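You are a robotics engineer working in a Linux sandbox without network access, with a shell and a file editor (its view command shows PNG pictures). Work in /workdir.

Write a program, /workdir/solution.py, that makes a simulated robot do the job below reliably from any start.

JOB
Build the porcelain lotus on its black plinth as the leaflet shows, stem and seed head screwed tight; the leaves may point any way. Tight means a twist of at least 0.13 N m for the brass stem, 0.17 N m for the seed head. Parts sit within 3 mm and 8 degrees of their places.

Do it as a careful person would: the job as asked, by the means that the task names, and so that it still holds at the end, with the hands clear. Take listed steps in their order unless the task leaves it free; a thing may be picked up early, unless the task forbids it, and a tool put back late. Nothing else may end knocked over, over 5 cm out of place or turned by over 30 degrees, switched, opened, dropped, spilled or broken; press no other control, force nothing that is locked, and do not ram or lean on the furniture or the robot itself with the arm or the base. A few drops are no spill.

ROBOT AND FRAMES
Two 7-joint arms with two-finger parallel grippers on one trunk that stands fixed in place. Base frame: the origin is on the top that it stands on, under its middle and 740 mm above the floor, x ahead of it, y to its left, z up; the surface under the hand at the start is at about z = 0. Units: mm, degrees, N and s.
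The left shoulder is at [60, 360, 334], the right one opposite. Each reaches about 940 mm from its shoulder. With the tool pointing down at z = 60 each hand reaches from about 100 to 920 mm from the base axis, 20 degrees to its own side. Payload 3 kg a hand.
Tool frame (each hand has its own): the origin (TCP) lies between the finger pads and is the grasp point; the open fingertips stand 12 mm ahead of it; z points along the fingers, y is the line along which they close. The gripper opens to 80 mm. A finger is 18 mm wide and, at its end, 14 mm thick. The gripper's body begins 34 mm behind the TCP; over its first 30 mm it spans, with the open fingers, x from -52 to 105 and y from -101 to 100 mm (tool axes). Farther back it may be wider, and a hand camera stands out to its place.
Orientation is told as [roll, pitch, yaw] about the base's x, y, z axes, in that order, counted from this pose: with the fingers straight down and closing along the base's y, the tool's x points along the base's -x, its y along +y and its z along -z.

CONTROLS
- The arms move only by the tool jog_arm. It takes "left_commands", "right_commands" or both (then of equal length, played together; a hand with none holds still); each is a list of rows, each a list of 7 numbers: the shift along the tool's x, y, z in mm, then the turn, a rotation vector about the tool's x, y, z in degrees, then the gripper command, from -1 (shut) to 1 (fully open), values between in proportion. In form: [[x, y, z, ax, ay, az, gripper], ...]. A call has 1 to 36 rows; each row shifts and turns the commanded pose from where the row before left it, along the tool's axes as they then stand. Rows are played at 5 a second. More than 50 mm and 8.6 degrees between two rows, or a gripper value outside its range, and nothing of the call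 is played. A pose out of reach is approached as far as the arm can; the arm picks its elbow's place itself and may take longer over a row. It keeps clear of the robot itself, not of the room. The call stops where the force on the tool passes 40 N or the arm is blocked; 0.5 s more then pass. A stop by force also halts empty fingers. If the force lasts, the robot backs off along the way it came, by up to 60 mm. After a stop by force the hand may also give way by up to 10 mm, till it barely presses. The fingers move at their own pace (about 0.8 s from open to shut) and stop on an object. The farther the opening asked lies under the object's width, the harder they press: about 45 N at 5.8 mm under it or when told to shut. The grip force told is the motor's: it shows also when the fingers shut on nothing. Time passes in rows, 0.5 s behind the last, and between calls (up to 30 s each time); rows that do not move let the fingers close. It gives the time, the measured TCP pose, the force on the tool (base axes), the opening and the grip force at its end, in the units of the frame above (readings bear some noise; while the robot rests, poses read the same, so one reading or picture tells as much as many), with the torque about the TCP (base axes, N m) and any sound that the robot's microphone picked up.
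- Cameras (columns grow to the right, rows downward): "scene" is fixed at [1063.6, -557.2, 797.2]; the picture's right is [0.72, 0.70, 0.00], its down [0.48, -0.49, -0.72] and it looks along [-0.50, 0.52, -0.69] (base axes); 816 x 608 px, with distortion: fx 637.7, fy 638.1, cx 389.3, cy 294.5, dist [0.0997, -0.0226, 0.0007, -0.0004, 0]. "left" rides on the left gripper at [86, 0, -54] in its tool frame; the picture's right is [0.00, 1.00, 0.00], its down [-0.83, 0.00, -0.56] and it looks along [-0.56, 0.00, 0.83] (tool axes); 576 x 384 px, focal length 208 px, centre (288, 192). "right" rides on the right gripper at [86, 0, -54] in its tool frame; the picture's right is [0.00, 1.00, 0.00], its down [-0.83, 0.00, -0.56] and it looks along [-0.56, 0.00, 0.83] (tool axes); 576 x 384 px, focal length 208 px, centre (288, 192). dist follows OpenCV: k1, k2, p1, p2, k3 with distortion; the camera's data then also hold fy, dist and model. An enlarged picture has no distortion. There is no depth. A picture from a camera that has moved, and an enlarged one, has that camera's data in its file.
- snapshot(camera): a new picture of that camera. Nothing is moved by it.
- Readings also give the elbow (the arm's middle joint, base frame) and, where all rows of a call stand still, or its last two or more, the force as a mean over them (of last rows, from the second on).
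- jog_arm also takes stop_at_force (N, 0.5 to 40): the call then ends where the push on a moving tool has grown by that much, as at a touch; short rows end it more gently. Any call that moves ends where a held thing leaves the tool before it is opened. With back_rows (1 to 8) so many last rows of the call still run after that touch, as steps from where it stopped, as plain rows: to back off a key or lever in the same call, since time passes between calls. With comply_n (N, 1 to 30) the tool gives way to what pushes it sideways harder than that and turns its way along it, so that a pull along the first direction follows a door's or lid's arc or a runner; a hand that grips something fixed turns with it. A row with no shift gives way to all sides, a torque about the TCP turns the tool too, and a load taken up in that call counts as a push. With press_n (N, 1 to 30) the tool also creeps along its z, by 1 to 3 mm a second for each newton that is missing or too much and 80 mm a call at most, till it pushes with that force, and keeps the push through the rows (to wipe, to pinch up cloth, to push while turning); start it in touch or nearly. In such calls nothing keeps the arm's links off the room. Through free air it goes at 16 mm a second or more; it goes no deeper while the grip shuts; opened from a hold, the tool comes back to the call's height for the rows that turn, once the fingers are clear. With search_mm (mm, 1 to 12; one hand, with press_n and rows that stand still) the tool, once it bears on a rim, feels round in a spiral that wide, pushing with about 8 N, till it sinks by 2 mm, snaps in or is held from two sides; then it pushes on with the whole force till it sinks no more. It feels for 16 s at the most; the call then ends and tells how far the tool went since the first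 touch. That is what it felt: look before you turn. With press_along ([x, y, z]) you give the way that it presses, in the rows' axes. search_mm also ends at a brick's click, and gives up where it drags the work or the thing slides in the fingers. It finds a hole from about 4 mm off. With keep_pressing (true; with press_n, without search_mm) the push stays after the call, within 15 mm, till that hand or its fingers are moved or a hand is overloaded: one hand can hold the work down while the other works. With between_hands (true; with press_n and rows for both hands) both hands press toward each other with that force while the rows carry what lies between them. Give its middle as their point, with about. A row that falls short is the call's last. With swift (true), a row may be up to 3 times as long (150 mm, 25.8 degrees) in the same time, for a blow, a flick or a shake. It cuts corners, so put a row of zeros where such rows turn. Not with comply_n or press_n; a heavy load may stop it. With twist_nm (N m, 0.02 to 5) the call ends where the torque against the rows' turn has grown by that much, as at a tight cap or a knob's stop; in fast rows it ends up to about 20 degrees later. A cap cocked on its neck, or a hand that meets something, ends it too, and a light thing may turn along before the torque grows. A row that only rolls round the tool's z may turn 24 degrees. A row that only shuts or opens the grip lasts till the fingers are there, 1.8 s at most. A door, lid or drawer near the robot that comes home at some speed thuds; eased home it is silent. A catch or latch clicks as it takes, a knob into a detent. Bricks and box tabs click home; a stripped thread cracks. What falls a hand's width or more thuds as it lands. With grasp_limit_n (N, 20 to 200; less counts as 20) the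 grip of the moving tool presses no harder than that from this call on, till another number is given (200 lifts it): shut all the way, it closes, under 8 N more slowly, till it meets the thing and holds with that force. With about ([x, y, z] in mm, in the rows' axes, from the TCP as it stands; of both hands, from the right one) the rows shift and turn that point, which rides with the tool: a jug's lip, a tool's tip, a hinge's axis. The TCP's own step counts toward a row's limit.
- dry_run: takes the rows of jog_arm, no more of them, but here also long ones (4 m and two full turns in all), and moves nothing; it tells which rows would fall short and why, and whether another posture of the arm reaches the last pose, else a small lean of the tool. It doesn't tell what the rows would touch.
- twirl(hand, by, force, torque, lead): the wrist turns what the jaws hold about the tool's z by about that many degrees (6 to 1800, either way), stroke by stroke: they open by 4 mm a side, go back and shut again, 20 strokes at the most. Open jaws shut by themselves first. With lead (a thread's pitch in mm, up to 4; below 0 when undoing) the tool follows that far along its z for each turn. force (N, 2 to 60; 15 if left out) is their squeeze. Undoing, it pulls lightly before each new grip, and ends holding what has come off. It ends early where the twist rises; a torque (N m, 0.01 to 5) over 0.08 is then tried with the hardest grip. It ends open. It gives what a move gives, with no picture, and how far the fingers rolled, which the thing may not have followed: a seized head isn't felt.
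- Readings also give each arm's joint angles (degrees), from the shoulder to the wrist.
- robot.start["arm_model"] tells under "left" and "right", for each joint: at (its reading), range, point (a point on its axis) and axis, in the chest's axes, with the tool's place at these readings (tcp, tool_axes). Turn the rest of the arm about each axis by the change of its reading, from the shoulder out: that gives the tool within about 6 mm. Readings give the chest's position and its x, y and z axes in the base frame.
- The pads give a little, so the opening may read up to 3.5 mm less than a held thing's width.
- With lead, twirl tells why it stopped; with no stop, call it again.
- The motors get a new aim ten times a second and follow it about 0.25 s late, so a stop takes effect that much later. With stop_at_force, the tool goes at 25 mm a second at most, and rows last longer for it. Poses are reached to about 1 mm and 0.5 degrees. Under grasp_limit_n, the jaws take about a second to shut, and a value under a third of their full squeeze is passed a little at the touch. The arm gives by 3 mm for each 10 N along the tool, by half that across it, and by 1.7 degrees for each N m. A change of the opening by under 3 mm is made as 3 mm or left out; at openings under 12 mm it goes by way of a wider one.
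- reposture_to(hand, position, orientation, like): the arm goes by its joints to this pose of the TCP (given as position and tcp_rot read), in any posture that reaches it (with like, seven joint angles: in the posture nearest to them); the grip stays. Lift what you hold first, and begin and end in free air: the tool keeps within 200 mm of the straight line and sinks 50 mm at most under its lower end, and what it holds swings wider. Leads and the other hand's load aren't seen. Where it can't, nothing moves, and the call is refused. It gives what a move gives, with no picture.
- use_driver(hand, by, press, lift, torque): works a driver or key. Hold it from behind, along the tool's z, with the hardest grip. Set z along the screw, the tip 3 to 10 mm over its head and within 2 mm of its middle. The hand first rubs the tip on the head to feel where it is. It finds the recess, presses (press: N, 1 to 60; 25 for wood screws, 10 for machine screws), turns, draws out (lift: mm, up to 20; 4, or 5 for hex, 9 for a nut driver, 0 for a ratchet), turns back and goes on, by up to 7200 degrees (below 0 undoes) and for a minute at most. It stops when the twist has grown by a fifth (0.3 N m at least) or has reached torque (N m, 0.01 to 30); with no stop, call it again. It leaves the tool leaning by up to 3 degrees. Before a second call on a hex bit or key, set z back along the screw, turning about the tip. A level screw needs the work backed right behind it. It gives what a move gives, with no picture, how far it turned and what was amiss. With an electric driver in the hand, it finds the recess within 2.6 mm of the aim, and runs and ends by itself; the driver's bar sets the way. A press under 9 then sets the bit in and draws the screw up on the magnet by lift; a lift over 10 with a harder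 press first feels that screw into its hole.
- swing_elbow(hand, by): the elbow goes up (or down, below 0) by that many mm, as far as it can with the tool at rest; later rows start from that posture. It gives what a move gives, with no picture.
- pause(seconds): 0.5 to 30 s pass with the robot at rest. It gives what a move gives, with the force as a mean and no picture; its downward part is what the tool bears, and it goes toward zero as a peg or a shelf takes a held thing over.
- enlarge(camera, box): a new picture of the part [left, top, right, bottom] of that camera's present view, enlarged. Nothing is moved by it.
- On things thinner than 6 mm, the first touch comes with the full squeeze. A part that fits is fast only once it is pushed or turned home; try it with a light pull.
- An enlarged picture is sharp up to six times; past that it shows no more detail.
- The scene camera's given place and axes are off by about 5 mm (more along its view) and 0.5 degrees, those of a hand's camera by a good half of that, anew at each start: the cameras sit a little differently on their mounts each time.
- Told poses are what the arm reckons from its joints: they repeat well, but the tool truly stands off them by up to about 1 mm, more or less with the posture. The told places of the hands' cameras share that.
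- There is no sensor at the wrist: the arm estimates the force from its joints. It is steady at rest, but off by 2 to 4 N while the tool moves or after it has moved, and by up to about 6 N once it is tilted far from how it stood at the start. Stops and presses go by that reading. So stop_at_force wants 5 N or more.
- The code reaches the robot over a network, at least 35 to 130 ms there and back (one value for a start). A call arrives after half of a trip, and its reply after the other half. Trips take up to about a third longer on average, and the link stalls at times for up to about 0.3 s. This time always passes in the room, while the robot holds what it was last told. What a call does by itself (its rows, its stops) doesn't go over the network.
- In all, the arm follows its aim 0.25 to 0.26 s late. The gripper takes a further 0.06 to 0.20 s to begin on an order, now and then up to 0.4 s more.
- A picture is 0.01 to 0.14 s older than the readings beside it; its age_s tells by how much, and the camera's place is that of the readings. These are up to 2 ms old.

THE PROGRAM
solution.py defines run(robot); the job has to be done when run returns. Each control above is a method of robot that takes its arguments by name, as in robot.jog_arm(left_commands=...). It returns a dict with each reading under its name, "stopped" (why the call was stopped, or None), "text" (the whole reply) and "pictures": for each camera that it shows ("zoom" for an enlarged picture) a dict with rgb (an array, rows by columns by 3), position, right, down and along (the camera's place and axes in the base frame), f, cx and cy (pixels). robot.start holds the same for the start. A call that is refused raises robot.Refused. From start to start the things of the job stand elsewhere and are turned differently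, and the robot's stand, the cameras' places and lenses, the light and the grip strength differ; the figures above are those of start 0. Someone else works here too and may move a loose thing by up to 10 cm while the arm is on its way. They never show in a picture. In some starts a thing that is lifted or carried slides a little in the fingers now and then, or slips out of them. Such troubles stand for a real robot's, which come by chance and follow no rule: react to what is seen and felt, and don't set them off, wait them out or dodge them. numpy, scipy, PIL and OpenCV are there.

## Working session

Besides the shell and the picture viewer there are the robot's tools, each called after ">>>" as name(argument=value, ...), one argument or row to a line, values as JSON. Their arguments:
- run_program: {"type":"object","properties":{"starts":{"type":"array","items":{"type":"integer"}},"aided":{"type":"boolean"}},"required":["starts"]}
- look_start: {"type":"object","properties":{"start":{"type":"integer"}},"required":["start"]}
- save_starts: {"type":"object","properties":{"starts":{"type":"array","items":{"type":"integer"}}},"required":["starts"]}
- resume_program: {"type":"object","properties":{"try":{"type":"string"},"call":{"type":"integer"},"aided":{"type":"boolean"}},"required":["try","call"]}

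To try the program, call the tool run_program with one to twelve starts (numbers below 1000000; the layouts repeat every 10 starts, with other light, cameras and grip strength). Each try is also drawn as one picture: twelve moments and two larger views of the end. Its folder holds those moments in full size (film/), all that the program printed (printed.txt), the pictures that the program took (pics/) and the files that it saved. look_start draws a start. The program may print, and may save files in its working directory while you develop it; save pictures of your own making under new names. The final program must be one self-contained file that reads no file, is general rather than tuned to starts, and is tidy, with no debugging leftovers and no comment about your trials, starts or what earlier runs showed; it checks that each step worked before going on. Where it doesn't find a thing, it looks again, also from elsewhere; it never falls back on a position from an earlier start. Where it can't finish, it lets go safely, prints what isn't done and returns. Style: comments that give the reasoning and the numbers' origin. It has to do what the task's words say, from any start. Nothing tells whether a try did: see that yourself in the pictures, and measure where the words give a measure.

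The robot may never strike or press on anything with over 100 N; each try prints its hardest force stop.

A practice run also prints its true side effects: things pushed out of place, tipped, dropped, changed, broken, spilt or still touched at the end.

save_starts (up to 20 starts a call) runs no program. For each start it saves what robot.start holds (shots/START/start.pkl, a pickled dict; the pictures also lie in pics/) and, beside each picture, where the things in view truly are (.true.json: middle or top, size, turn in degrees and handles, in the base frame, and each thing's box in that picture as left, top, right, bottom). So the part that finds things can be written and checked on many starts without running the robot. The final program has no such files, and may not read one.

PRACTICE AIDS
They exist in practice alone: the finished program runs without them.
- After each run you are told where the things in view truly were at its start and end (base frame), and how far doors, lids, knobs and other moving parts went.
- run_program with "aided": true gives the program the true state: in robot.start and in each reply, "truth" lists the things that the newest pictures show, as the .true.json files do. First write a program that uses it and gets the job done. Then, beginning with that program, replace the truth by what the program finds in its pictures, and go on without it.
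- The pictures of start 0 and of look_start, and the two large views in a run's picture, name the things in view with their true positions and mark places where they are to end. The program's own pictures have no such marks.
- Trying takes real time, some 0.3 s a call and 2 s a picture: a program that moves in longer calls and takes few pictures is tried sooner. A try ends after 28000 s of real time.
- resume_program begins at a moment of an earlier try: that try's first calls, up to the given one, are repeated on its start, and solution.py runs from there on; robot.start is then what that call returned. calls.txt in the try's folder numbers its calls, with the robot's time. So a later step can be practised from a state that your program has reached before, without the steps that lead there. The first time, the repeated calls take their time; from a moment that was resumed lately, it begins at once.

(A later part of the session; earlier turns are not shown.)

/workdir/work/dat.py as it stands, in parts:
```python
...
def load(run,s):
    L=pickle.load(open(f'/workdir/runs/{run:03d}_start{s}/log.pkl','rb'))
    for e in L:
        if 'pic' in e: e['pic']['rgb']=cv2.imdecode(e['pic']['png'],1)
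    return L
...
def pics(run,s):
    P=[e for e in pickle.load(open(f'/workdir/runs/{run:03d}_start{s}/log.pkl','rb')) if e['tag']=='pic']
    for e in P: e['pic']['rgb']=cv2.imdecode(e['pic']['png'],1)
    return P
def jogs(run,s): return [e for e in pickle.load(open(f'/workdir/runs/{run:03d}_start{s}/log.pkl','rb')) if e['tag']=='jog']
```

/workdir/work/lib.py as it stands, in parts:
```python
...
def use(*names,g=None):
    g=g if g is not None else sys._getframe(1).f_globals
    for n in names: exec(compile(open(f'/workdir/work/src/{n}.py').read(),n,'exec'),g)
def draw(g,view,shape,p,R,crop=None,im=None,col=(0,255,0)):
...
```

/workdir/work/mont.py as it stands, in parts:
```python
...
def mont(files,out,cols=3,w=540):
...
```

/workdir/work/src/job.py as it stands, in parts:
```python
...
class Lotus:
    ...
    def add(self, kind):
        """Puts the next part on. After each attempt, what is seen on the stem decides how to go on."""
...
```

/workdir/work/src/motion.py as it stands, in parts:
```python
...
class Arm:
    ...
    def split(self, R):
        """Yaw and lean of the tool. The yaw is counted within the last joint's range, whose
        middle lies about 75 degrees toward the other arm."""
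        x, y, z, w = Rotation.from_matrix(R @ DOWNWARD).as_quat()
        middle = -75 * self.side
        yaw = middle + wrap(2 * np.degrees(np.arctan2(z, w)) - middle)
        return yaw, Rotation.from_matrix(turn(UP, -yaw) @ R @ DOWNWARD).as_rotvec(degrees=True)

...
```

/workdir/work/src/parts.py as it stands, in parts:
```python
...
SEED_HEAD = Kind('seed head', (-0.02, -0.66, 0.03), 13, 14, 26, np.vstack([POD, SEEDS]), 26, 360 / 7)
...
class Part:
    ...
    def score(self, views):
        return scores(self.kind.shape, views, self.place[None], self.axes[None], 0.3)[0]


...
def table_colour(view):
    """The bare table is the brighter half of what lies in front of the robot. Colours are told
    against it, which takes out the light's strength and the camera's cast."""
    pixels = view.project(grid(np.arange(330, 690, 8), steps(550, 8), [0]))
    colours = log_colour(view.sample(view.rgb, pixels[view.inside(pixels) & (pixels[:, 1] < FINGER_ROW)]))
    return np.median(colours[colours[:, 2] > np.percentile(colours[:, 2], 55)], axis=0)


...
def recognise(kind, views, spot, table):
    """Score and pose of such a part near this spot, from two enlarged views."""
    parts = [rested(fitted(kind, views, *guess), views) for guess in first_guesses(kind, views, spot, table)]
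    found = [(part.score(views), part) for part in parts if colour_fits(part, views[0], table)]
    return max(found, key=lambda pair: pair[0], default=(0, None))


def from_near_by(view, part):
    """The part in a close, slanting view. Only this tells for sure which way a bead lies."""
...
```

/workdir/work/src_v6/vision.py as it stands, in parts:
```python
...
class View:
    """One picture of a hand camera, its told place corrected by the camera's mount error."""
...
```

```bash
cd /workdir/work; cat dat.py | head -40; cat > st_elbow.py <<'EOF'
import sys; from dat import *
np.set_printoptions(suppress=True, precision=0, linewidth=200)
run,s,t0,t1=int(sys.argv[1]),int(sys.argv[2]),float(sys.argv[3]),float(sys.argv[4]); H=sys.argv[5] if len(sys.argv)>5 else None
for e in jogs(run,s):
    if t0<=e['clock']<=t1 and (H is None or e['hand']==H):
        h=e['hand'];r=e['r']
        print(f"{e['clock']:6.1f}",e['ctx'][:10],h[0],np.array(r[h+'_position']),np.array(r[h+'_tcp_rot']),'elbow',np.array(r[h+'_elbow']),'q',np.array(r[h+'_joint angles']),(r['stopped'] or '')[30:80])
EOF
python3 st_elbow.py 24 2001 425 440 right; python3 st_elbow.py 24 2004 280 300 right;  python3 st_elbow.py 24 2006 660 678 left; grep "==" ../runs/024_start2001/log.txt | head -3; grep "==" ../runs/024_start88/log.txt | cut -c1-150
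```

```text
import pickle,cv2,numpy as np,glob
def load(run,s):
    L=pickle.load(open(f'/workdir/runs/{run:03d}_start{s}/log.pkl','rb'))
    for e in L:
        if 'pic' in e: e['pic']['rgb']=cv2.imdecode(e['pic']['png'],1)
    return L
def bgr(e,txt=None):
    im=np.ascontiguousarray(e['pic']['rgb'][...,::-1])
    if txt is not None: cv2.putText(im,txt,(4,18),0,.6,(0,255,255),1)
    return im
def pics(run,s):
    P=[e for e in pickle.load(open(f'/workdir/runs/{run:03d}_start{s}/log.pkl','rb')) if e['tag']=='pic']
    for e in P: e['pic']['rgb']=cv2.imdecode(e['pic']['png'],1)
    return P
def jogs(run,s): return [e for e in pickle.load(open(f'/workdir/runs/{run:03d}_start{s}/log.pkl','rb')) if e['tag']=='jog']
 428.1 find r [ 580. -246.  269.] [-0. 20. -0.] elbow [ 191. -143.  540.] q [-102.  -48.   96.  106.   42.   94.  -19.] 
 429.9 find r [ 580. -106.  270.] [ 0. 20.  0.] elbow [ 178. -122.  524.] q [-99. -50. 101.  96.  48.  98.  -6.] 
 434.1 line_up r [ 571. -146.  255.] [-23.   1.  -0.] elbow [ 97. -72. 483.] q [-81. -62.  91. 111.  41.  77.  -4.] 
 435.7 line_up r [ 573. -145.   94.] [-23.   1.  -1.] elbow [122. -51. 420.] q [-87. -70. 108. 113.  52.  65.  -3.]  the arm was blocked (forearm on something outside
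 436.6 line_up r [ 575. -144.   93.] [-22.   1.  -1.] elbow [123. -51. 420.] q [-87. -70. 108. 113.  52.  64.  -3.]  the arm was blocked (forearm on something outside
 437.6 line_up r [ 576. -143.   91.] [-22.   1.  -1.] elbow [124. -52. 421.] q [-87. -70. 108. 113.  53.  64.  -3.]  the arm was blocked (forearm on something outside
 438.6 let_go r [ 576. -143.   91.] [-22.   1.  -1.] elbow [124. -52. 421.] q [-87. -70. 108. 113.  53.  64.  -3.] 
 439.5 let_go r [ 576. -128.  128.] [-22.   1.  -1.] elbow [117. -55. 437.] q [-86. -67. 105. 112.  50.  68.  -2.] 
 287.5 find r [ 602. -237.  271.] [ 0. 20.  0.] elbow [ 227. -338.  614.] q [  3.  17.   9. 103.   2.  80.  12.] 
 289.3 find r [602. -95. 270.] [-0. 20. -0.] elbow [ 256. -298.  588.] q [12. 24. 14. 92.  3. 82. 25.] 
 293.9 line_up r [ 599. -126.  254.] [ 0. 40. 80.] elbow [ 263. -267.  572.] q [ 18.  29.  19.  91. -35.  94. -35.] 
 295.8 line_up r [ 599. -127.   66.] [ 0. 40. 80.] elbow [ 319. -246.  497.] q [ 20.  46.  15.  92. -40.  79. -26.]  the arm was blocked (forearm on something outside
 297.2 pick_up r [ 601. -128.   65.] [-1. 40. 79.] elbow [ 319. -247.  499.] q [ 19.  46.  15.  93. -40.  77. -26.]  the arm was blocked (forearm on something outside
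 298.2 pick_up r [ 603. -129.   64.] [-1. 39. 79.] elbow [ 318. -249.  500.] q [ 19.  45.  15.  94. -40.  76. -25.]  the arm was blocked (forearm on something outside
 299.1 pick_up r [ 603. -130.   63.] [-1. 38. 79.] elbow [ 318. -250.  501.] q [ 19.  45.  15.  94. -40.  76. -25.]  the arm was blocked (forearm on something outside
 661.7 find l [524. 400. 268.] [-0. 20.  0.] elbow [184. 178. 575.] q [-102.  -41.   88.  121.   33.   85.  -33.] 
 663.5 find l [525. 540. 269.] [-0. 20.  0.] elbow [243. 232. 572.] q [-124.  -40.   94.  116.   29.   82.  -45.] 
 669.7 line_up l [467. 462. 255.] [   0.   40. -172.] elbow [ 24. 378. 658.] q [  -8.  -20.  -16.  171.  -26.  -12. -169.] 
 670.8 line_up l [466. 463. 176.] [   0.   40. -172.] elbow [144. 391. 648.] q [  -9.    1.  -12.  171.  -16.  -32. -176.] 
 671.6 line_up l [466. 463. 175.] [   0.   40. -172.] elbow [145. 391. 648.] q [  -9.    2.  -12.  171.  -16.  -33. -176.] 
 672.3 line_up l [466. 463. 174.] [   0.   40. -172.] elbow [147. 391. 647.] q [  -9.    2.  -12.  171.  -16.  -33. -176.] 
 673.2 let_go l [467. 463. 174.] [   0.   40. -172.] elbow [147. 391. 647.] q [  -9.    2.  -12.  171.  -16.  -33. -176.] 
 674.3 let_go l [453. 461. 191.] [   0.   40. -172.] elbow [113. 381. 656.] q [ -27.   -5.    4.  174.  -20.  -29. -174.] 
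 675.1 let_go l [451. 461. 193.] [   0.   40. -172.] elbow [112. 373. 656.] q [ -41.   -6.   17.  174.  -24.  -29. -170.] 
 676.0 let_go l [447. 460. 198.] [   0.   40. -172.] elbow [110. 357. 657.] q [ -59.   -8.   32.  174.  -32.  -30. -163.] 
 676.9 let_go l [447. 460. 198.] [   0.   40. -172.] elbow [110. 357. 657.] q [ -59.   -8.   32.  174.  -32.  -30. -163.] 
 677.7 let_go l [447. 460. 198.] [   0.   40. -172.] elbow [110. 357. 657.] q [ -59.   -8.   32.  174.  -32.  -30. -163.] 
[  41.0] == 0 seed head
[  71.7] == 1 bead
[ 118.0] == 2 wide ring
[   3.8] == 0 stem elbows [[163.1, -355.8, 643.8], [164.1, 355.0, 642.9]]
[ 176.2] == 1 bead elbows [[142.0, -349.0, 650.0], [163.8, 355.0, 643.9]]
[ 230.8] == 2 large leaf elbows [[143.0, -350.0, 650.0], [163.8, 355.0, 643.9]]
[ 272.2] == 3 bead elbows [[140.9, -348.7, 650.1], [163.8, 355.0, 643.9]]
[ 316.5] == 4 small leaf elbows [[140.1, -349.0, 650.0], [163.8, 355.0, 643.9]]
[ 353.4] == 5 bead elbows [[142.8, -350.1, 649.9], [163.8, 355.0, 643.9]]
[ 401.4] == 6 sepal ring elbows [[142.0, -350.0, 650.0], [163.8, 355.0, 643.9]]
[ 437.4] == 7 widest ring elbows [[141.1, -348.9, 650.0], [163.8, 355.0, 643.9]]
[ 487.0] == 8 wide ring elbows [[166.0, -367.0, 643.2], [144.1, 343.8, 649.0]]
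[ 527.9] == 9 narrow ring elbows [[166.0, -367.0, 643.2], [143.0, 344.2, 649.1]]
[ 582.7] == 10 smallest ring elbows [[166.0, -367.0, 643.2], [143.1, 343.9, 650.0]]
[ 625.0] == 11 seed head elbows [[166.0, -367.0, 643.2], [142.1, 343.9, 649.9]]
```

```bash
cd /workdir/work; python3 - <<'EOF'
import pickle, glob
f=glob.glob('/workdir/shots/*/start.pkl')[0]
d=pickle.load(open(f,'rb'))
import json
print(json.dumps(d['arm_model'],default=lambda a:list(a))[:3000])
EOF
```

```text
{"left": {"at": [7.14, 0.02, 4.76, 118.98, -0.01, 60.98, 11.89], "range": [[-164.0, 164.0], [-99.0, 99.0], [-164.0, 164.0], [6.0, 174.0], [-164.0, 164.0], [-33.0, 179.0], [-209.0, 119.0]], "point": [[60.0, 360.0, 0.0], [60.0, 360.0, 0.0], [60.1, 360.0, 316.0], [140.9, 343.0, 316.0], [508.6, 265.5, 202.0], [508.6, 265.5, 202.0], [594.8, 247.3, 95.0]], "axis": [[0.0, 0.0, -1.0], [0.1244, 0.9922, 0.0], [-0.0004, 0.0001, -1.0], [0.2062, 0.9785, 0.0], [-0.8558, 0.1804, 0.4848], [0.2063, 0.9785, 0.0001], [-0.0004, 0.0, 1.0]], "slides": [false, false, false, false, false, false, false], "tcp": [594.8, 247.3, -5.0], "tool_axes": [[-1.0, 0.0003, -0.0004], [0.0003, 1.0, 0.0], [0.0004, 0.0, -1.0]]}, "right": {"at": [4.78, 2.49, -1.69, 118.48, 0.11, 58.91, 3.13], "range": [[-164.0, 164.0], [-99.0, 99.0], [-164.0, 164.0], [6.0, 174.0], [-164.0, 164.0], [-33.0, 179.0], [-209.0, 119.0]], "point": [[60.0, -360.0, 0.0], [60.0, -360.0, 0.0], [73.7, -358.9, 315.7], [156.0, -354.4, 312.2], [527.2, -334.6, 185.2], [527.2, -334.6, 185.2], [615.3, -329.9, 78.4]], "axis": [[0.0, 0.0, 1.0], [-0.0833, 0.9965, 0.0], [0.0433, 0.0036, 0.9991], [-0.0538, 0.9986, -0.0013], [0.8562, 0.0455, -0.5147], [-0.0528, 0.9986, 0.0004], [0.002, 0.0005, -1.0]], "slides": [false, false, false, false, false, false, false], "tcp": [615.5, -329.8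, -21.6], "tool_axes": [[-1.0, 0.0018, -0.002], [0.0018, 1.0, 0.0005], [0.002, 0.0005, -1.0]]}}
```

```bash
cd /workdir/work; sed -n 56,85p ../runs/024_start2006/log.txt | cut -c1-200; python3 st_elbow.py 24 2006 153 192 left | cut -c1-170
```

```text
[ 140.5]     picked wide ring [ 0.92 -0.03 19.4 ] ax [ -0.1   0.1 -57.3] yaw -49.6 w 16.5 35.9
[ 140.5]   #37 look_in_hand 0.72 wide ring [605.73 325.86 236.16] ax [ 0.75 -0.33 57.29] yaw 11.2 TRUE [607.0, 325.0, 255.0] yaw 101.0 tilt 0
[ 140.5]     held wide ring [ 1.11 -0.03 19.43] ax [ -0.85   0.1  -57.28] yaw 106.4 w 16.5
[ 140.5] CYCLE wide ring 1 TRUE [624.0, 299.0, 30.0] yaw 101.0 tilt 0 est tilt 0 | the  is no longer where it was | OK pitch -1 dtilt 1 err [-1.   0.8  0.7]
[ 151.1] == 3 widest ring
[ 153.1]   #40 fit_plinth 0.73 plinth [470.59  39.52   0.  ] ax [ 0.   0.  57.3] yaw -0.4 TRUE [470.0, 40.0, 21.0] yaw 90.0 tilt 0
[ 153.1]   #40 fit_plinth 0.72 plinth [470.58  39.82   0.  ] ax [ 0.   0.  57.3] yaw -0.4 TRUE [470.0, 40.0, 21.0] yaw 90.0 tilt 0
[ 153.1]   #40 fit_plinth 0.73 plinth [470.59  39.52   0.  ] ax [ 0.   0.  57.3] yaw -0.4 TRUE [470.0, 40.0, 21.0] yaw 90.0 tilt 0
[ 158.6]   #42 recognise widest ring at [340.   423.77  20.  ] 0.85 widest ring [358.27 420.18   9.87] ax [-20.09  -0.45  53.65] yaw 27.6 TRUE [351.0, 420.0, 29.0] yaw -151.0 tilt 21
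[ 158.6]   grasp left [350.77 420.01  29.91] -10 [ 3.94 -6.16  0.  ] out [0. 0. 0.]
[ 164.3]    jog line_up left  [] ['left hand out of reach, approached as far as the arm can: row 2 (row 2: the arm would meet'] [344.2, 416.4, 194.8] [0.1, -0.7, 0.1] 25.4
[ 165.1]    jog line_up left  [] ['left hand out of reach, approached as far as the arm can: row 1 (row 1: the arm would meet'] [344.2, 416.6, 195.1] [0.1, -0.6, 0.0] 25.4
[ 165.8]    jog line_up left  [] ['left hand out of reach, approached as far as the arm can: row 1 (row 1: the arm would meet'] [344.2, 416.6, 195.1] [0.1, -0.6, 0.1] 25.4
[ 165.8] SETBACK in line_up the left hand did not get through: None
[ 170.8]   #45 fit_plinth 0.72 plinth [470.49  39.61   0.  ] ax [ 0.   0.  57.3] yaw -0.3 TRUE [470.0, 40.0, 21.0] yaw 90.0 tilt 0
[ 170.8]   #45 fit_plinth 0.72 plinth [470.49  39.75   0.  ] ax [ 0.   0.  57.3] yaw -0.4 TRUE [470.0, 40.0, 21.0] yaw 90.0 tilt 0
[ 170.8]   #45 fit_plinth 0.72 plinth [470.49  39.61   0.  ] ax [ 0.   0.  57.3] yaw -0.3 TRUE [470.0, 40.0, 21.0] yaw 90.0 tilt 0
[ 176.8]   #47 recognise widest ring at [340. 424.  20.] 0.85 widest ring [357.82 420.12   9.56] ax [-19.81  -0.67  53.76] yaw 27.5 TRUE [351.0, 420.0, 29.0] yaw -151.0 tilt 21
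[ 176.8]   grasp left [350.42 419.86  29.64] 19 [-6.16 -5.3   0.  ] out [0. 0. 0.]
[ 184.6]   #48 line_up 0.71 widest ring [357.17 420.21   9.56] ax [-19.81  -0.6   53.76] yaw 27.3 TRUE [351.0, 420.0, 29.0] yaw -151.0 tilt 21
[ 193.4]    jog pick_up left stopped in row 1 (left hand): the force on the tool changed  [] [] [350.4, 419.9, 27.3] [0.0, -0.7, 0.8] 19.7
[ 198.7]     picked widest ring [-4.91 -0.02 18.34] ax [ 14.12   0.05 -55.53] yaw 7.7 w 17.0 36.0
[ 198.7]   #49 look_in_hand 0.58 widest ring [356.73 420.67 237.16] ax [-19.7   -0.56  53.8 ] yaw 72.4 TRUE [350.0, 421.0, 257.0] yaw -151.0 tilt 21
[ 198.7]     held widest ring [-5.08 -0.02 19.06] ax [ 14.07   0.05 -55.55] yaw 52.6 w 17.0
[ 198.7] CYCLE widest ring 1 TRUE [351.0, 420.0, 29.0] yaw -151.0 tilt 21 est tilt 21 | the left hand did not get through: | OK pitch 14 dtilt -1 err [-0.7 -0.5  0.4]
[ 207.6] == 4 large leaf
[ 209.4]   #52 fit_plinth 0.72 plinth [470.44  39.76   0.  ] ax [ 0.   0.  57.3] yaw -0.3 TRUE [470.0, 40.0, 21.0] yaw 90.0 tilt 0
[ 209.4]   #52 fit_plinth 0.72 plinth [470.44  39.77   0.  ] ax [ 0.   0.  57.3] yaw -0.3 TRUE [470.0, 40.0, 21.0] yaw 90.0 tilt 0
[ 209.4]   #52 fit_plinth 0.72 plinth [470.44  39.76   0.  ] ax [ 0.   0.  57.3] yaw -0.3 TRUE [470.0, 40.0, 21.0] yaw 90.0 tilt 0
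[ 215.2]   #54 recognise large leaf at [ 608.   -296.11   20.  ] 0.78 large leaf [ 610.04 -230.87   10.  ] ax [ 0.  -0.  57.3] yaw -92.4 TRUE [608.0, -277.0, 17.0] yaw -92.0 tilt 0
 153.1 find l [559. 329. 388.] [ 0. 22.  0.] elbow [164. 358. 643.] q [ -8.   4.  12. 103.   0.  95.   4.] 
 156.4 find l [383. 354. 256.] [ 0. 32. -0.] elbow [ 71. 348. 660.] q [ -9. -13.  10. 142.   2.  83.  -1.] 
 158.6 find l [383. 493. 256.] [-1. 33. -0.] elbow [ 91. 370. 659.] q [-17.  -9.  -0. 139.  -9.  82. -14.] 
 163.1 line_up l [345. 418. 254.] [  4.  -6. -10.] elbow [-130.  391.  598.] q [  2. -50. -16. 174. -19.  49.  -6.] 
 164.3 line_up l [344. 416. 195.] [  4.  -6. -10.] elbow [-106.  551.  540.] q [ 33. -58. -59. 174. -63.  56.  21.] 
 165.1 line_up l [344. 417. 195.] [  4.  -6. -10.] elbow [-106.  551.  540.] q [ 33. -58. -59. 174. -63.  56.  21.] 
 165.8 line_up l [344. 417. 195.] [  4.  -6. -10.] elbow [-106.  551.  540.] q [ 33. -58. -59. 174. -63.  56.  21.] 
 166.8 let_go l [344. 417. 195.] [  4.  -6. -10.] elbow [-106.  551.  540.] q [ 33. -57. -59. 174. -63.  56.  21.] 
 167.7 let_go l [340. 415. 234.] [  4.  -6. -10.] elbow [-131.  553.  515.] q [ 32. -65. -51. 173. -55.  65.  19.] 
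 168.6 let_go l [340. 415. 255.] [  4.  -6. -10.] elbow [-137.  553.  509.] q [ 32. -67. -47. 171. -51.  68.  18.] 
 170.8 clear_hand l [560. 330. 386.] [-0. 22. -0.] elbow [165. 291. 635.] q [ 73.  14. -77. 102.  12.  96.  -7.] 
 174.3 find l [383. 354. 258.] [ 0. 33.  0.] elbow [ 81. 494. 631.] q [ 66. -28. -63. 141. -17.  87.  20.] 
 176.8 find l [384. 494. 257.] [-0. 32.  0.] elbow [ 55. 513. 623.] q [ 58. -29. -71. 137. -28.  90.   7.] 
 181.1 line_up l [344. 424. 255.] [-6. -5. 19.] elbow [-143.  525.  530.] q [ 26. -62. -48. 170. -42.  61.  36.] 
 184.6 line_up l [343. 424.  88.] [-6. -5. 20.] elbow [123. 267. 641.] q [-78. -16.  82. 170.  79.  20. -52.] 
 186.7 pick_up l [345. 423.  64.] [-6. -5. 20.] elbow [165. 288. 635.] q [-109.  -13.  113.  167.   89.   16.  -63.] 
 188.5 pick_up l [349. 421.  33.] [-6. -5. 20.] elbow [200. 223. 596.] q [-115.  -27.  123.  162.  103.   25.  -71.] 
 189.2 pick_up l [349. 420.  29.] [-6. -5. 20.] elbow [204. 223. 593.] q [-116.  -27.  124.  162.  104.   26.  -72.] 
 190.0 pick_up l [350. 420.  30.] [-6. -5. 20.] elbow [204. 222. 593.] q [-116.  -28.  124.  162.  104.   26.  -72.] 
 191.1 pick_up l [350. 420.  29.] [-6. -5. 20.] elbow [204. 222. 593.] q [-116.  -28.  124.  162.  104.   26.  -72.] 
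```

```bash
cd /workdir/work; cat > st_q.py <<'EOF'
import sys; from dat import *
np.set_printoptions(suppress=True, precision=0, linewidth=200)
run=int(sys.argv[1])
for s in map(int,sys.argv[2:]):
    J=jogs(run,s)
    for h in ('right','left'):
        Q=np.array([e['r'][h+'_joint angles'] for e in J if e['hand']==h]); P=np.array([e['r'][h+'_position'] for e in J if e['hand']==h])
        at=np.linalg.norm(P-[559.4,330*(1 if h=='left' else -1),388],axis=1)<8
        print(s,h[0],'min',Q.min(0),'max',Q.max(0),'| lookout q1',Q[at,0].min().round(),Q[at,0].max().round(),'q3',Q[at,2].min().round(),Q[at,2].max().round())
EOF
python3 st_q.py 24 88 82 83 2001 2003; python3 st_q.py 22 70 73 76 77 79
```

```text
88 r min [ -41.  -33.   -7.   72. -139.    2. -178.] max [ 34.  47.  56. 166. 120. 106.  67.] | lookout q1 -29.0 -1.0 q3 4.0 34.0
88 l min [ -37.  -52.  -12.   85.  -59.    3. -138.] max [ 33.  54.  88. 171. 105. 103. 104.] | lookout q1 -25.0 10.0 q3 -8.0 29.0
82 r min [ -48.  -32.    1.   57.  -31.    4. -170.] max [ 38.  54.  58. 164. 127. 111.  71.] | lookout q1 -48.0 2.0 q3 1.0 54.0
82 l min [  -7.  -32.  -10.   92.   -6.    1. -179.] max [ 28.  35.  25. 167. 100.  95.  90.] | lookout q1 -0.0 11.0 q3 -8.0 3.0
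83 r min [ -26.  -31.    0.   77.  -21.    2. -178.] max [ 36.  51.  55. 165. 122. 102.  85.] | lookout q1 -26.0 3.0 q3 0.0 30.0
83 l min [  -8.  -36.  -11.   88.   -9.   -1. -171.] max [ 31.  36.  36. 170. 105.  96.  95.] | lookout q1 -0.0 11.0 q3 -8.0 3.0
2001 r min [-164.  -81.  -25.   76.  -55.  -33. -210.] max [ 33.  48. 165. 169. 100. 126.  73.] | lookout q1 -111.0 4.0 q3 -2.0 93.0
2001 l min [ -23.  -29.   -3.   71.  -52.    4. -143.] max [ 30.  55.  37. 164.  29.  97. 106.] | lookout q1 -14.0 6.0 q3 -3.0 18.0
2003 r min [ -29.  -41.  -12.   78. -116.   19. -183.] max [ 22.  51.  27. 167.  54. 104.  79.] | lookout q1 -21.0 3.0 q3 -0.0 25.0
2003 l min [  -7.  -18.  -28.   78.  -19.    3. -173.] max [ 50.  49.  20. 147.  50.  96.  88.] | lookout q1 0.0 15.0 q3 -13.0 3.0
70 r min [ -40.  -34.    2.   68.  -37.    3. -178.] max [ 35.  56.  74. 166. 121. 103.  90.] | lookout q1 -38.0 1.0 q3 2.0 43.0
70 l min [  -7.  -38.   -4.   87.  -13.   -2. -167.] max [ 25.  36.  51. 172. 105.  95.  96.] | lookout q1 -3.0 6.0 q3 -3.0 6.0
73 r min [ -29.  -31.   -0.   66.  -22.    2. -178.] max [ 36.  51.  58. 165. 122. 111.  87.] | lookout q1 -29.0 2.0 q3 1.0 33.0
73 l min [  -9.  -36.   -8.   87.  -10.   -2. -170.] max [ 28.  36.  42. 170. 105.  96.  95.] | lookout q1 -2.0 9.0 q3 -7.0 4.0
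76 r min [ -26.  -33.   -7.   56.  -21.    1. -172.] max [ 43.  52.  47. 166. 127. 114.  69.] | lookout q1 -26.0 10.0 q3 -7.0 29.0
76 l min [-140.  -66.   -6.   90.  -56.   11. -185.] max [ 15.  37. 129. 173. 108. 111.  66.] | lookout q1 -103.0 0.0 q3 3.0 90.0
77 r min [ -20.  -32.  -17.   76.  -19.   -0. -178.] max [ 36.  42.  45. 166. 121. 104.  66.] | lookout q1 -20.0 0.0 q3 3.0 24.0
77 l min [-101.  -50.   -1.   88.  -68.    4. -183.] max [ 15.  38. 142. 174. 102.  95.  73.] | lookout q1 -45.0 -6.0 q3 9.0 50.0
79 r min [ -24.  -30.   -0.   73.  -16.    2. -179.] max [ 36.  54.  46. 165. 123. 103.  66.] | lookout q1 -20.0 2.0 q3 1.0 24.0
79 l min [ -19.  -38.   -2.   88.  -20.   -1. -163.] max [ 23.  36.  63. 171. 105.  95.  97.] | lookout q1 -6.0 3.0 q3 0.0 9.0
```

```bash
cd /workdir/work; sed -n 143,163p ../runs/024_start2002/log.txt | cut -c1-230 | awk 'NR%2==1'; python3 st_elbow.py 24 2002 420 431 left | cut -c1-150; python3 st_elbow.py 24 2004 760 770 right | cut -c1-150; python3 st_elbow.py 24 2007 350 372 right | cut -c1-150; python3 - <<'EOF'
from dat import *
seen=set()
for s in (2001,2002,2004,2006,2007):
    for e in jogs(24,s):
        for l in e['r']['text'].split('\n'):
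            if 'out of reach' in l:
                k=l.split('(row')[1][3:60]
                if k not in seen: seen.add(k); print(s,e['clock'],l[:420])
EOF
```

```text
[ 418.3]     held seed head [ 1.09  0.16 22.45] ax [ -0.05  -0.4  -57.29] yaw -4.9 w 25.7
[ 427.2]    jog let_go left  [] ['left hand out of reach, approached as far as the arm can: row 2 (row 2: the arm is stretch'] [692.9, 297.5, 59.7] [1.2, -0.9, 0.7] 31.5
[ 428.9]    jog let_go left  [] ['left hand out of reach, approached as far as the arm can: row 1 (row 1: the arm is stretch'] [694.0, 298.4, 61.8] [0.8, -0.2, -0.5] 31.5
[ 428.9]   placing: the left hand did not get through: None
[ 431.6]    jog let_go left  [] ['left hand out of reach, approached as far as the arm can: row 1 (row 1: the arm is stretch'] [694.9, 299.9, 64.9] [2.0, -0.2, 1.2] 39.5
[ 432.4] SETBACK in let_go the left hand did not get through: None
[ 435.2]    jog let_go left  [] ['left hand out of reach, approached as far as the arm can: row 1 (row 1: the arm is stretch'] [694.9, 301.0, 67.9] [1.6, -0.4, 0.7] 47.6
[ 436.0] SETBACK in let_go the left hand did not get through: None
[ 438.7]    jog let_go left  [] ['left hand out of reach, approached as far as the arm can: row 1 (row 1: the arm is stretch'] [696.2, 303.0, 71.2] [-0.3, -1.2, -0.9] 55.4
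[ 439.5] SETBACK in let_go the left hand did not get through: None
[ 442.1]   #94 fit_plinth 0.76 plinth [470.42  40.24   0.  ] ax [ 0.   0.  57.3] yaw -0.1 TRUE [470.0, 40.0, 21.0] yaw 90.0 tilt 0
 421.5  l [679. 294. 254.] [13. 46. 35.] elbow [371. 383. 431.] q [-11.  60.  27.  43.  -2. 125.  42.] 
 423.4  l [680. 293.  71.] [13. 46. 36.] elbow [383. 389. 368.] q [-11.  71.  25.  49.  -6. 107.  38.] 
 425.0  l [681. 293.  46.] [13. 46. 36.] elbow [385. 385. 349.] q [-10.  74.  25.  47.  -6. 107.  38.] 
 426.0 let_go l [681. 293.  46.] [13. 46. 36.] elbow [385. 385. 349.] q [-10.  74.  25.  47.  -6. 107.  38.] 
 427.2 let_go l [693. 298.  60.] [13. 46. 36.] elbow [383. 356. 287.] q [ -5.  85.  23.  22.  -6. 119.  36.] 
 428.1 let_go l [694. 299.  62.] [13. 46. 36.] elbow [385. 361. 299.] q [ -6.  83.  23.  26.  -6. 117.  36.] 
 428.9 let_go l [694. 298.  62.] [13. 46. 36.] elbow [385. 361. 300.] q [ -6.  83.  23.  26.  -5. 117.  36.] 
 429.9 let_go l [694. 298.  62.] [13. 46. 36.] elbow [385. 361. 300.] q [ -6.  83.  23.  26.  -5. 117.  36.] 
 430.7 let_go l [694. 299.  63.] [13. 46. 36.] elbow [385. 361. 300.] q [ -6.  83.  23.  26.  -6. 117.  36.] 
 760.7  r [ 659. -189.   53.] [ 0. 40. 20.] elbow [ 372. -290.  399.] q [ 10.  64.  13.  58. -12.  99.   1.] 
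 762.2  r [ 658. -188.   29.] [ 0. 40. 20.] elbow [ 375. -287.  383.] q [ 10.  67.  12.  57. -12.  98.   1.] 
 763.7 let_go r [ 658. -189.   29.] [ 1. 40. 21.] elbow [ 375. -288.  383.] q [ 10.  67.  12.  57. -12.  98.   1.] 
 764.7 let_go r [ 683. -179.   59.] [ 1. 40. 21.] elbow [ 375. -273.  336.] q [ 13.  75.  12.  36. -12. 109.  -1.] 
 766.5 let_go r [ 681. -179.  216.] [ 1. 40. 21.] elbow [ 370. -266.  372.] q [ 14.  69.  11.  25. -11. 127.  -2.] 
 767.5 let_go r [ 681. -180.  226.] [ 1. 40. 21.] elbow [ 370. -266.  376.] q [ 14.  68.  10.  25. -10. 127.  -2.] 
 768.3 let_go r [ 679. -180.  234.] [ 1. 40. 21.] elbow [ 368. -268.  390.] q [ 14.  66.   9.  28.  -9. 127.  -2.] 
 769.3 let_go r [ 679. -180.  235.] [ 1. 40. 21.] elbow [ 368. -268.  390.] q [ 14.  66.   9.  28.  -9. 127.  -2.] 
 770.0 let_go r [ 679. -180.  236.] [ 1. 40. 21.] elbow [ 368. -268.  390.] q [ 14.  66.   9.  28.  -9. 127.  -2.] 
 353.6  r [ 560. -328.  387.] [-0. 22. -0.] elbow [ 165. -356.  643.] q [ -1.   4.   5. 103.   1.  95.   3.] 
 358.0 find r [ 378. -401.  256.] [ 0. 35. -0.] elbow [  80. -362.  660.] q [ -6. -11.  -0. 141.  -3.  85.  -4.] 
 359.9 find r [ 380. -540.  256.] [ 0. 35.  0.] elbow [ 107. -384.  656.] q [-14.  -5.  -9. 135. -13.  83. -17.] 
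 362.4 line_up r [ 326. -477.  256.] [-0.  0.  0.] elbow [ -96. -327.  619.] q [-16. -44.  -8. 169.  -8.  55. -18.] 
 365.1 line_up r [ 326. -478.   72.] [0. 0. 0.] elbow [ 119. -416.  650.] q [ 49.  -3. -80. 174. -22.   8.  -9.] 
 366.9 pick_up r [ 326. -477.   70.] [ 0.  0. -0.] elbow [ 124. -414.  650.] q [ 60.  -3. -90. 174. -20.   7. -10.] 
 367.6 pick_up r [ 326. -477.   69.] [ 0.  0. -1.] elbow [ 126. -413.  649.] q [ 66.  -2. -96. 174. -19.   7. -10.] 
 368.4 pick_up r [ 326. -477.   69.] [ 0.  0. -1.] elbow [ 126. -413.  649.] q [ 66.  -2. -96. 174. -19.   7. -10.] 
 369.3 let_go r [ 326. -477.   69.] [ 0.  0. -1.] elbow [ 126. -413.  649.] q [ 66.  -2. -96. 174. -19.   7. -10.] 
 370.2 let_go r [ 326. -477.   71.] [ 0.  0. -1.] elbow [ 120. -419.  650.] q [ 57.  -3. -89. 173. -25.   8.  -6.] 
 371.2 let_go r [ 326. -477.  110.] [ 0.  0. -1.] elbow [  20. -462.  642.] q [ 26. -21. -65. 172. -49.  25.   9.] 
2001 862.3 right hand out of reach, approached as far as the arm can: row 4 (row 4: joint 1, 6 at its end (1 is at the shoulder); short by 42.0 mm and 1.0 degrees)
2001 863.0 right hand out of reach, approached as far as the arm can: row 1 (row 1: joint 1, 6 at its end (1 is at the shoulder); short by 33.0 mm and 1.0 degrees)
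2001 866.1 right hand out of reach, approached as far as the arm can: row 4 (row 4: joint 3, 7 at its end (1 is at the shoulder); short by 23.0 mm and 0.0 degrees)
2001 867.6 right hand out of reach, approached as far as the arm can: row 1 (row 1: joint 1, 3, 7 at its end (1 is at the shoulder); short by 18.0 mm and 1.0 degrees)
2001 880.1 right hand out of reach, approached as far as the arm can: row 1 (row 1: joint 3, 7 at its end (1 is at the shoulder); short by 12.0 mm and 7.0 degrees)
2001 885.7 right hand out of reach, approached as far as the arm can: row 1 (row 1: joint 3, 7 at its end (1 is at the shoulder); short by 8.0 mm and 7.0 degrees)
2001 886.5 right hand out of reach, approached as far as the arm can: row 1 (row 1: joint 3, 7 at its end (1 is at the shoulder); short by 9.0 mm and 7.0 degrees)
2001 893.0 right hand out of reach, approached as far as the arm can: row 1 (row 1: joint 3, 7 at its end (1 is at the shoulder); short by 7.0 mm and 4.0 degrees)
2001 893.9 right hand out of reach, approached as far as the arm can: row 2 (row 2: joint 3, 7 at its end (1 is at the shoulder); short by 6.0 mm and 0.0 degrees)
2001 896.3 right hand out of reach, approached as far as the arm can: row 1 (row 1: joint 3, 6, 7 at its end (1 is at the shoulder); short by 7.0 mm and 4.0 degrees)
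2002 427.2 left hand out of reach, approached as far as the arm can: row 2 (row 2: the arm is stretched; short by 21.0 mm and 0.0 degrees)
2002 428.1 left hand out of reach, approached as far as the arm can: row 1 (row 1: the arm is stretched; short by 19.0 mm and 0.0 degrees)
2002 428.9 left hand out of reach, approached as far as the arm can: row 1 (row 1: the arm is stretched; short by 18.0 mm and 0.0 degrees)
2004 766.5 right hand out of reach, approached as far as the arm can: row 6 (row 6: the arm is stretched; short by 39.0 mm and 0.0 degrees)
2004 767.5 right hand out of reach, approached as far as the arm can: row 1 (row 1: the arm is stretched; short by 30.0 mm and 0.0 degrees)
2004 768.3 right hand out of reach, approached as far as the arm can: row 1 (row 1: the arm is stretched; short by 20.0 mm and 0.0 degrees)
2006 164.3 left hand out of reach, approached as far as the arm can: row 2 (row 2: the arm would meet the robot's body; short by 23.0 mm and 0.0 degrees)
2006 165.1 left hand out of reach, approached as far as the arm can: row 1 (row 1: the arm would meet the robot's body; short by 35.0 mm and 0.0 degrees)
2006 670.8 left hand out of reach, approached as far as the arm can: row 3 (row 3: joint 6 at its end (1 is at the shoulder); short by 31.0 mm and 0.0 degrees)
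2006 671.6 left hand out of reach, approached as far as the arm can: row 1 (row 1: joint 6 at its end (1 is at the shoulder); short by 34.0 mm and 0.0 degrees)
2006 672.3 left hand out of reach, approached as far as the arm can: row 1 (row 1: joint 6 at its end (1 is at the shoulder); short by 33.0 mm and 0.0 degrees)
2006 674.3 left hand out of reach, approached as far as the arm can: row 2 (row 2: joint 4 at its end (1 is at the shoulder); short by 18.0 mm and 0.0 degrees)
2006 675.1 left hand out of reach, approached as far as the arm can: row 1 (row 1: the arm would meet the robot's body; short by 15.0 mm and 0.0 degrees)
2006 676.0 left hand out of reach, approached as far as the arm can: row 1 (row 1: the arm would meet the robot's body; short by 9.0 mm and 0.0 degrees)
2006 677.7 left hand out of reach, approached as far as the arm can: row 1 (row 1: the arm would meet the robot's body; short by 20.0 mm and 0.0 degrees)
2006 683.7 left hand out of reach, approached as far as the arm can: row 1 (row 1: the arm would meet the robot's body; short by 12.0 mm and 8.0 degrees)
2007 366.9 right hand out of reach, approached as far as the arm can: row 1 (row 1: joint 4 at its end (1 is at the shoulder); short by 24.0 mm and 4.0 degrees)
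2007 367.6 right hand out of reach, approached as far as the arm can: row 1 (row 1: joint 4 at its end (1 is at the shoulder); short by 22.0 mm and 4.0 degrees)
2007 368.4 right hand out of reach, approached as far as the arm can: row 1 (row 1: joint 4 at its end (1 is at the shoulder); short by 23.0 mm and 3.0 degrees)
```

```bash
cd /workdir/work; sed -n '/== 5 seed/,/CYCLE/p' ../runs/024_start2003/log.txt | grep -v fit_plinth | cut -c1-190 | head -32; echo; sed -n '/== 5 seed/,/CYCLE/p' ../runs/024_start2004/log.txt | grep -v fit_plinth | cut -c1-190 | head -12; echo;  sed -n '/== 20 seed/,/CYCLE/p' ../runs/024_start2004/log.txt | grep -v fit_plinth | cut -c1-190 | head -12; echo;  sed -n '/== 5 seed/,/CYCLE/p' ../runs/024_start2006/log.txt | grep -v fit_plinth | cut -c1-190 | head -16
```

```text
[ 226.6] == 5 seed head
[ 237.0]   #50 recognise seed head at [400.   135.27  20.  ] 0.67 seed head [385.81 124.35  13.4 ] ax [47.43 32.15 -0.  ] yaw 34.2 TRUE [398.0, 130.0, 13.0] yaw 124.0 tilt 90
[ 237.0]   grasp left [404.02 136.7   16.4 ] -146 [  0. -22.   0.] out [0. 0. 0.]
[ 244.5]   #51 line_up 0.29 seed head [386.44 122.14  13.4 ] ax [47.43 32.15 -0.  ] yaw 34.1 TRUE [398.0, 130.0, 13.0] yaw 124.0 tilt 90
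[ 244.5] SETBACK in line_up the seed head is no longer where it was
[ 259.8]   #56 recognise seed head at [400.   135.48  20.  ] 0.67 seed head [385.73 124.38  13.4 ] ax [47.39 32.2  -0.  ] yaw 64.2 TRUE [398.0, 130.0, 13.0] yaw 124.0 tilt 90
[ 259.8]   grasp left [403.92 136.75  16.4 ] -146 [  0. -22.   0.] out [0. 0. 0.]
[ 268.1]   #57 line_up 0.38 seed head [385.97 123.43  13.4 ] ax [49.08 29.56 -0.  ] yaw 61.1 TRUE [398.0, 130.0, 13.0] yaw 124.0 tilt 90
[ 271.5]    jog pick_up left stopped in row 1 (left hand): the force on the tool changed  [] [] [407.4, 135.5, 24.5] [-1.3, -1.0, 3.7] 39.8
[ 272.7] SETBACK in pick_up something is in the way to the seed head
[ 287.3]   #62 recognise seed head at [400.   134.47  20.  ] 0.65 seed head [385.78 124.36  13.4 ] ax [47.49 32.06 -0.  ] yaw 84.0 TRUE [398.0, 130.0, 13.0] yaw 124.0 tilt 90
[ 287.3]   grasp left [404.02 136.67  16.4 ] -146 [ -0. -22.  -0.] out [-21.59  50.58   0.  ]
[ 295.2]   #63 line_up 0.29 seed head [386.11 122.43  13.4 ] ax [47.82 31.55 -0.  ] yaw 83.4 TRUE [398.0, 130.0, 13.0] yaw 124.0 tilt 90
[ 295.2] SETBACK in line_up the seed head is no longer where it was
[ 311.6]   #68 recognise seed head at [398.   134.07  20.  ] 0.66 seed head [385.76 124.62  13.4 ] ax [47.57 31.93 -0.  ] yaw 53.8 TRUE [398.0, 130.0, 13.0] yaw 124.0 tilt 90
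[ 311.6]   grasp left [404.03 136.88  16.4 ] -146 [ -0. -22.  -0.] out [-21.47  50.64   0.  ]
[ 320.2]   #69 line_up 0.52 seed head [386.93 121.68  13.4 ] ax [46.43 33.57 -0.  ] yaw 55.8 TRUE [398.0, 130.0, 13.0] yaw 124.0 tilt 90
[ 323.6]    jog pick_up left stopped in row 1 (left hand): the force on the tool changed  [] [] [408.3, 136.9, 24.5] [0.5, 1.5, 3.0] 39.8
[ 324.8] SETBACK in pick_up something is in the way to the seed head
[ 339.8]   #74 recognise seed head at [400.   135.86  20.  ] 0.68 seed head [385.66 124.35  13.4 ] ax [47.6  31.89 -0.  ] yaw 63.8 TRUE [398.0, 130.0, 13.0] yaw 124.0 tilt 90
[ 339.8]   grasp left [403.93 136.6   16.4 ] 34 [-0. 40.  0.] out [-43.11 101.2    0.  ]
[ 346.4]   #75 line_up 0.39 seed head [386.07 123.44  13.4 ] ax [48.03 31.24 -0.  ] yaw 63.0 TRUE [398.0, 130.0, 13.0] yaw 124.0 tilt 90
[ 350.5]    jog pick_up left stopped in row 1 (left hand): the force on the tool changed  [] [] [410.3, 138.4, 24.9] [-1.3, 2.8, 3.1] 39.8
[ 351.7] SETBACK in pick_up something is in the way to the seed head
[ 357.4] CYCLE seed head FAILED TRUE [398.0, 130.0, 13.0] yaw 124.0 tilt 90 est tilt 90 | the  is no longer where it was | something is in the way to the  | the  is no longer where it was | 

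[ 211.4] == 5 seed head
[ 218.7]   #50 recognise seed head at [664.   154.14  20.  ] 0.52 seed head [675.88 164.74  13.4 ] ax [-34.69 -45.6    0.  ] yaw -97.7 TRUE [669.0, 155.0, 13.0] yaw 145.0 tilt 90
[ 218.7]   grasp left [662.56 147.23  16.4 ] -127 [ 0. 40.  0.] out [0. 0. 0.]
[ 225.7]   #51 line_up 0.05 seed head [671.37 162.21  13.4 ] ax [-34.51 -45.73   0.  ] yaw -97.5 TRUE [638.0, 106.0, 12.0] yaw -167.0 tilt 71
[ 225.7] SETBACK in line_up the seed head is no longer where it was
[ 239.0]   #56 recognise seed head at [634.   106.26  20.  ] 0.55 seed head [644.89 116.5    7.2 ] ax [-32.27 -43.51  18.65] yaw -90.4 TRUE [638.0, 106.0, 12.0] yaw -167.0 tilt 71
[ 239.0]   grasp left [632.49  99.79  17.36] 53 [-0. -3. -0.] out [0. 0. 0.]
[ 244.1]   #57 line_up 0.65 seed head [646.33 117.08   7.2 ] ax [-32.74 -43.16  18.65] yaw -91.0 TRUE [638.0, 106.0, 12.0] yaw -167.0 tilt 71
[ 251.9]     picked seed head [-20.03  -0.2   11.4 ] ax [ 53.08   0.5  -21.56] yaw -143.1 w 25.5 23.4
[ 251.9]   #58 look_in_hand 0.74 seed head [644.77 114.81 247.92] ax [-32.83 -43.25  18.29] yaw -90.7 TRUE [637.0, 106.0, 251.0] yaw -166.0 tilt 71
[ 251.9]     held seed head [-18.18  -0.18   9.23] ax [ 53.21   0.49 -21.25] yaw -142.8 w 25.5
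[ 254.8]   #59 post [470.38 -10.76   0.  ] plinth [468.27  -6.83   0.  ]

[ 908.0] == 20 seed head
[ 916.7]   #190 recognise seed head at [612.   171.76  20.  ] 0.69 seed head [610.03 152.02   7.2 ] ax [10.54 53.14 18.65] yaw 115.2 TRUE [613.0, 165.0, 12.0] yaw 40.0 tilt 71
[ 916.7]   grasp left [614.08 172.43  17.36] -101 [ 0. -3.  0.] out [0. 0. 0.]
[ 922.7]   #191 line_up 0.73 seed head [610.11 152.08   7.2 ] ax [10.12 53.22 18.65] yaw 115.6 TRUE [613.0, 165.0, 12.0] yaw 40.0 tilt 71
[ 928.4]    jog pick_up left stopped in row 1 (left hand): the force on the tool passed i [] [] [615.7, 172.8, 22.3] [-0.3, 1.9, 5.0] 39.6
[ 929.6] SETBACK in pick_up something is in the way to the seed head
[ 941.6]   #196 recognise seed head at [612.   172.94  20.  ] 0.68 seed head [609.66 151.84   7.2 ] ax [10.82 53.08 18.65] yaw 113.9 TRUE [613.0, 165.0, 12.0] yaw 40.0 tilt 71
[ 941.6]   grasp left [613.81 172.22  17.36] 78 [ 0. 40.  0.] out [0. 0. 0.]
[ 947.2]   #197 line_up 0.68 seed head [611.41 152.29   7.2 ] ax [ 9.87 53.27 18.65] yaw 115.0 TRUE [613.0, 165.0, 12.0] yaw 40.0 tilt 71
[ 950.6]    jog pick_up left stopped in row 1 (left hand): the force on the tool changed  [] [] [616.4, 178.3, 24.9] [-0.6, 1.0, 0.2] 40.5
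[ 951.8] SETBACK in pick_up something is in the way to the seed head
[ 963.9]   #202 recognise seed head at [612.   171.34  20.  ] 0.68 seed head [609.93 151.77   7.2 ] ax [10.8  53.09 18.65] yaw 114.4 TRUE [613.0, 165.0, 12.0] yaw 40.0 tilt 71

[ 242.9] == 5 seed head
[ 250.8]   #61 recognise seed head at [530.   177.98  20.  ] 0.73 seed head [529.09 177.59   0.  ] ax [ 0.  -0.  57.3] yaw 29.7 TRUE [530.0, 177.0, 13.0] yaw -125.0 tilt 0
[ 250.8]   grasp left [529.09 177.59  24.  ] 0 [0. 0. 0.] out [0. 0. 0.]
[ 256.7]   #62 line_up 0.58 seed head [529.32 177.72   0.  ] ax [ 0.  -0.  57.3] yaw 29.7 TRUE [530.0, 177.0, 13.0] yaw -125.0 tilt 0
[ 259.3]    jog pick_up left stopped in row 1 (left hand): the arm was blocked (forearm o [] [] [533.1, 177.3, 47.9] [0.1, -1.4, -0.6] 40.0
[ 260.3] SETBACK in pick_up something is in the way to the seed head
[ 271.1]   #67 recognise seed head at [528.   178.28  20.  ] 0.72 seed head [529.2  177.54   0.  ] ax [ 0.  -0.  57.3] yaw 29.8 TRUE [530.0, 177.0, 13.0] yaw -125.0 tilt 0
[ 271.1]   grasp left [529.2  177.54  24.  ] 30 [ 0. -0.  0.] out [0. 0. 0.]
[ 276.7]   #68 line_up 0.68 seed head [529.86 177.63   0.  ] ax [ 0.  -0.  57.3] yaw 29.7 TRUE [530.0, 177.0, 13.0] yaw -125.0 tilt 0
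[ 279.4]    jog pick_up left stopped in row 1 (left hand): the arm was blocked (forearm o [] [] [533.4, 176.7, 47.7] [1.1, -1.2, -0.7] 40.0
[ 280.3] SETBACK in pick_up something is in the way to the seed head
[ 291.8]   #73 recognise seed head at [528.   179.48  20.  ] 0.74 seed head [529.24 177.58   0.  ] ax [ 0.  -0.  57.3] yaw 29.8 TRUE [530.0, 177.0, 13.0] yaw -125.0 tilt 0
[ 291.8]   grasp left [529.24 177.58  24.  ] -30 [-0.  0.  0.] out [0. 0. 0.]
[ 298.3]   #74 line_up 0.68 seed head [528.67 177.73   0.  ] ax [ 0.  -0.  57.3] yaw 29.7 TRUE [530.0, 177.0, 13.0] yaw -125.0 tilt 0
[ 306.9]     picked seed head [ 0.12 -0.04 24.3 ] ax [  0.3    0.1  -57.29] yaw 96.2 w 25.9 30.4
[ 306.9]   #75 look_in_hand 0.61 seed head [527.8  177.69 230.73] ax [-0.31  0.19 57.29] yaw 80.8 TRUE [528.0, 177.0, 244.0] yaw -125.0 tilt 0
```

```bash
cd /workdir/work; cat lib.py | head -50; cat > t_h3.py <<'EOF'
from lib import *
use('motion','vision','parts')
P=pics(24,2003); ims=[]
for a,n in ((49,51),(55,57),(61,63),(73,75)):
    V=[View(P[i]['pic'],P[i]['mount']) for i in (a,a+1)]; v=View(P[n]['pic'],P[n]['mount'])
    sv=[e for e in P[:a] if e['ctx'].endswith('survey') and e['hand']=='left'][-1]
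    sc,part=recognise(SEED_HEAD,V,np.array([[400,135,20.]]),table_colour(View(sv['pic'],sv['mount'])))
    seen=from_near_by(v,part); print(sc,part.place,seen.place,seen.score([v]))
    ims+=[draw(globals(),V[0],SEED_HEAD.shape,part.place,part.axes,crop=2.4),draw(globals(),v,SEED_HEAD.shape,seen.place,seen.axes,crop=2.0)]
mont(ims,'a.png',4,380)
EOF
python3 t_h3.py
```

```text
import sys,os; sys.path.insert(0,'/workdir/work')
from dat import *; from mont import mont
def use(*names,g=None):
    g=g if g is not None else sys._getframe(1).f_globals
    for n in names: exec(compile(open(f'/workdir/work/src/{n}.py').read(),n,'exec'),g)
def draw(g,view,shape,p,R,crop=None,im=None,col=(0,255,0)):
    im=np.ascontiguousarray(np.uint8(view.rgb)[...,::-1]) if im is None else im
    px,n,f=g['trace'](shape,view,p[None],R[None])
    for u,ok in zip(px[0],f[0]):
        if ok and abs(u).max()<3000: cv2.circle(im,tuple(np.int32(u*16)),16,col,-1,cv2.LINE_AA,4)
    if crop:
        c=px[0].mean(0); h=int(max(np.ptp(px[0],axis=0).max()*.5*crop,20)); im=cv2.getRectSubPix(im,(2*h,2*h),(float(c[0]),float(c[1])))
    return im
0.679429193614 [385.82700211 124.3366857   13.4       ] [385.94856773 122.96574886  13.4       ] 0.39190601966512767
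0.6745141571046656 [385.73097408 124.37432397  13.4       ] [385.96768236 123.42233356  13.4       ] 0.3792302235345027
0.6609465811510724 [385.79854738 124.34379981  13.4       ] [385.9569069  122.52925606  13.4       ] 0.30497425999034344
0.6795145892822061 [385.65640018 124.35257541  13.4       ] [386.07592501 123.43114378  13.4       ] 0.3980850099577466
```

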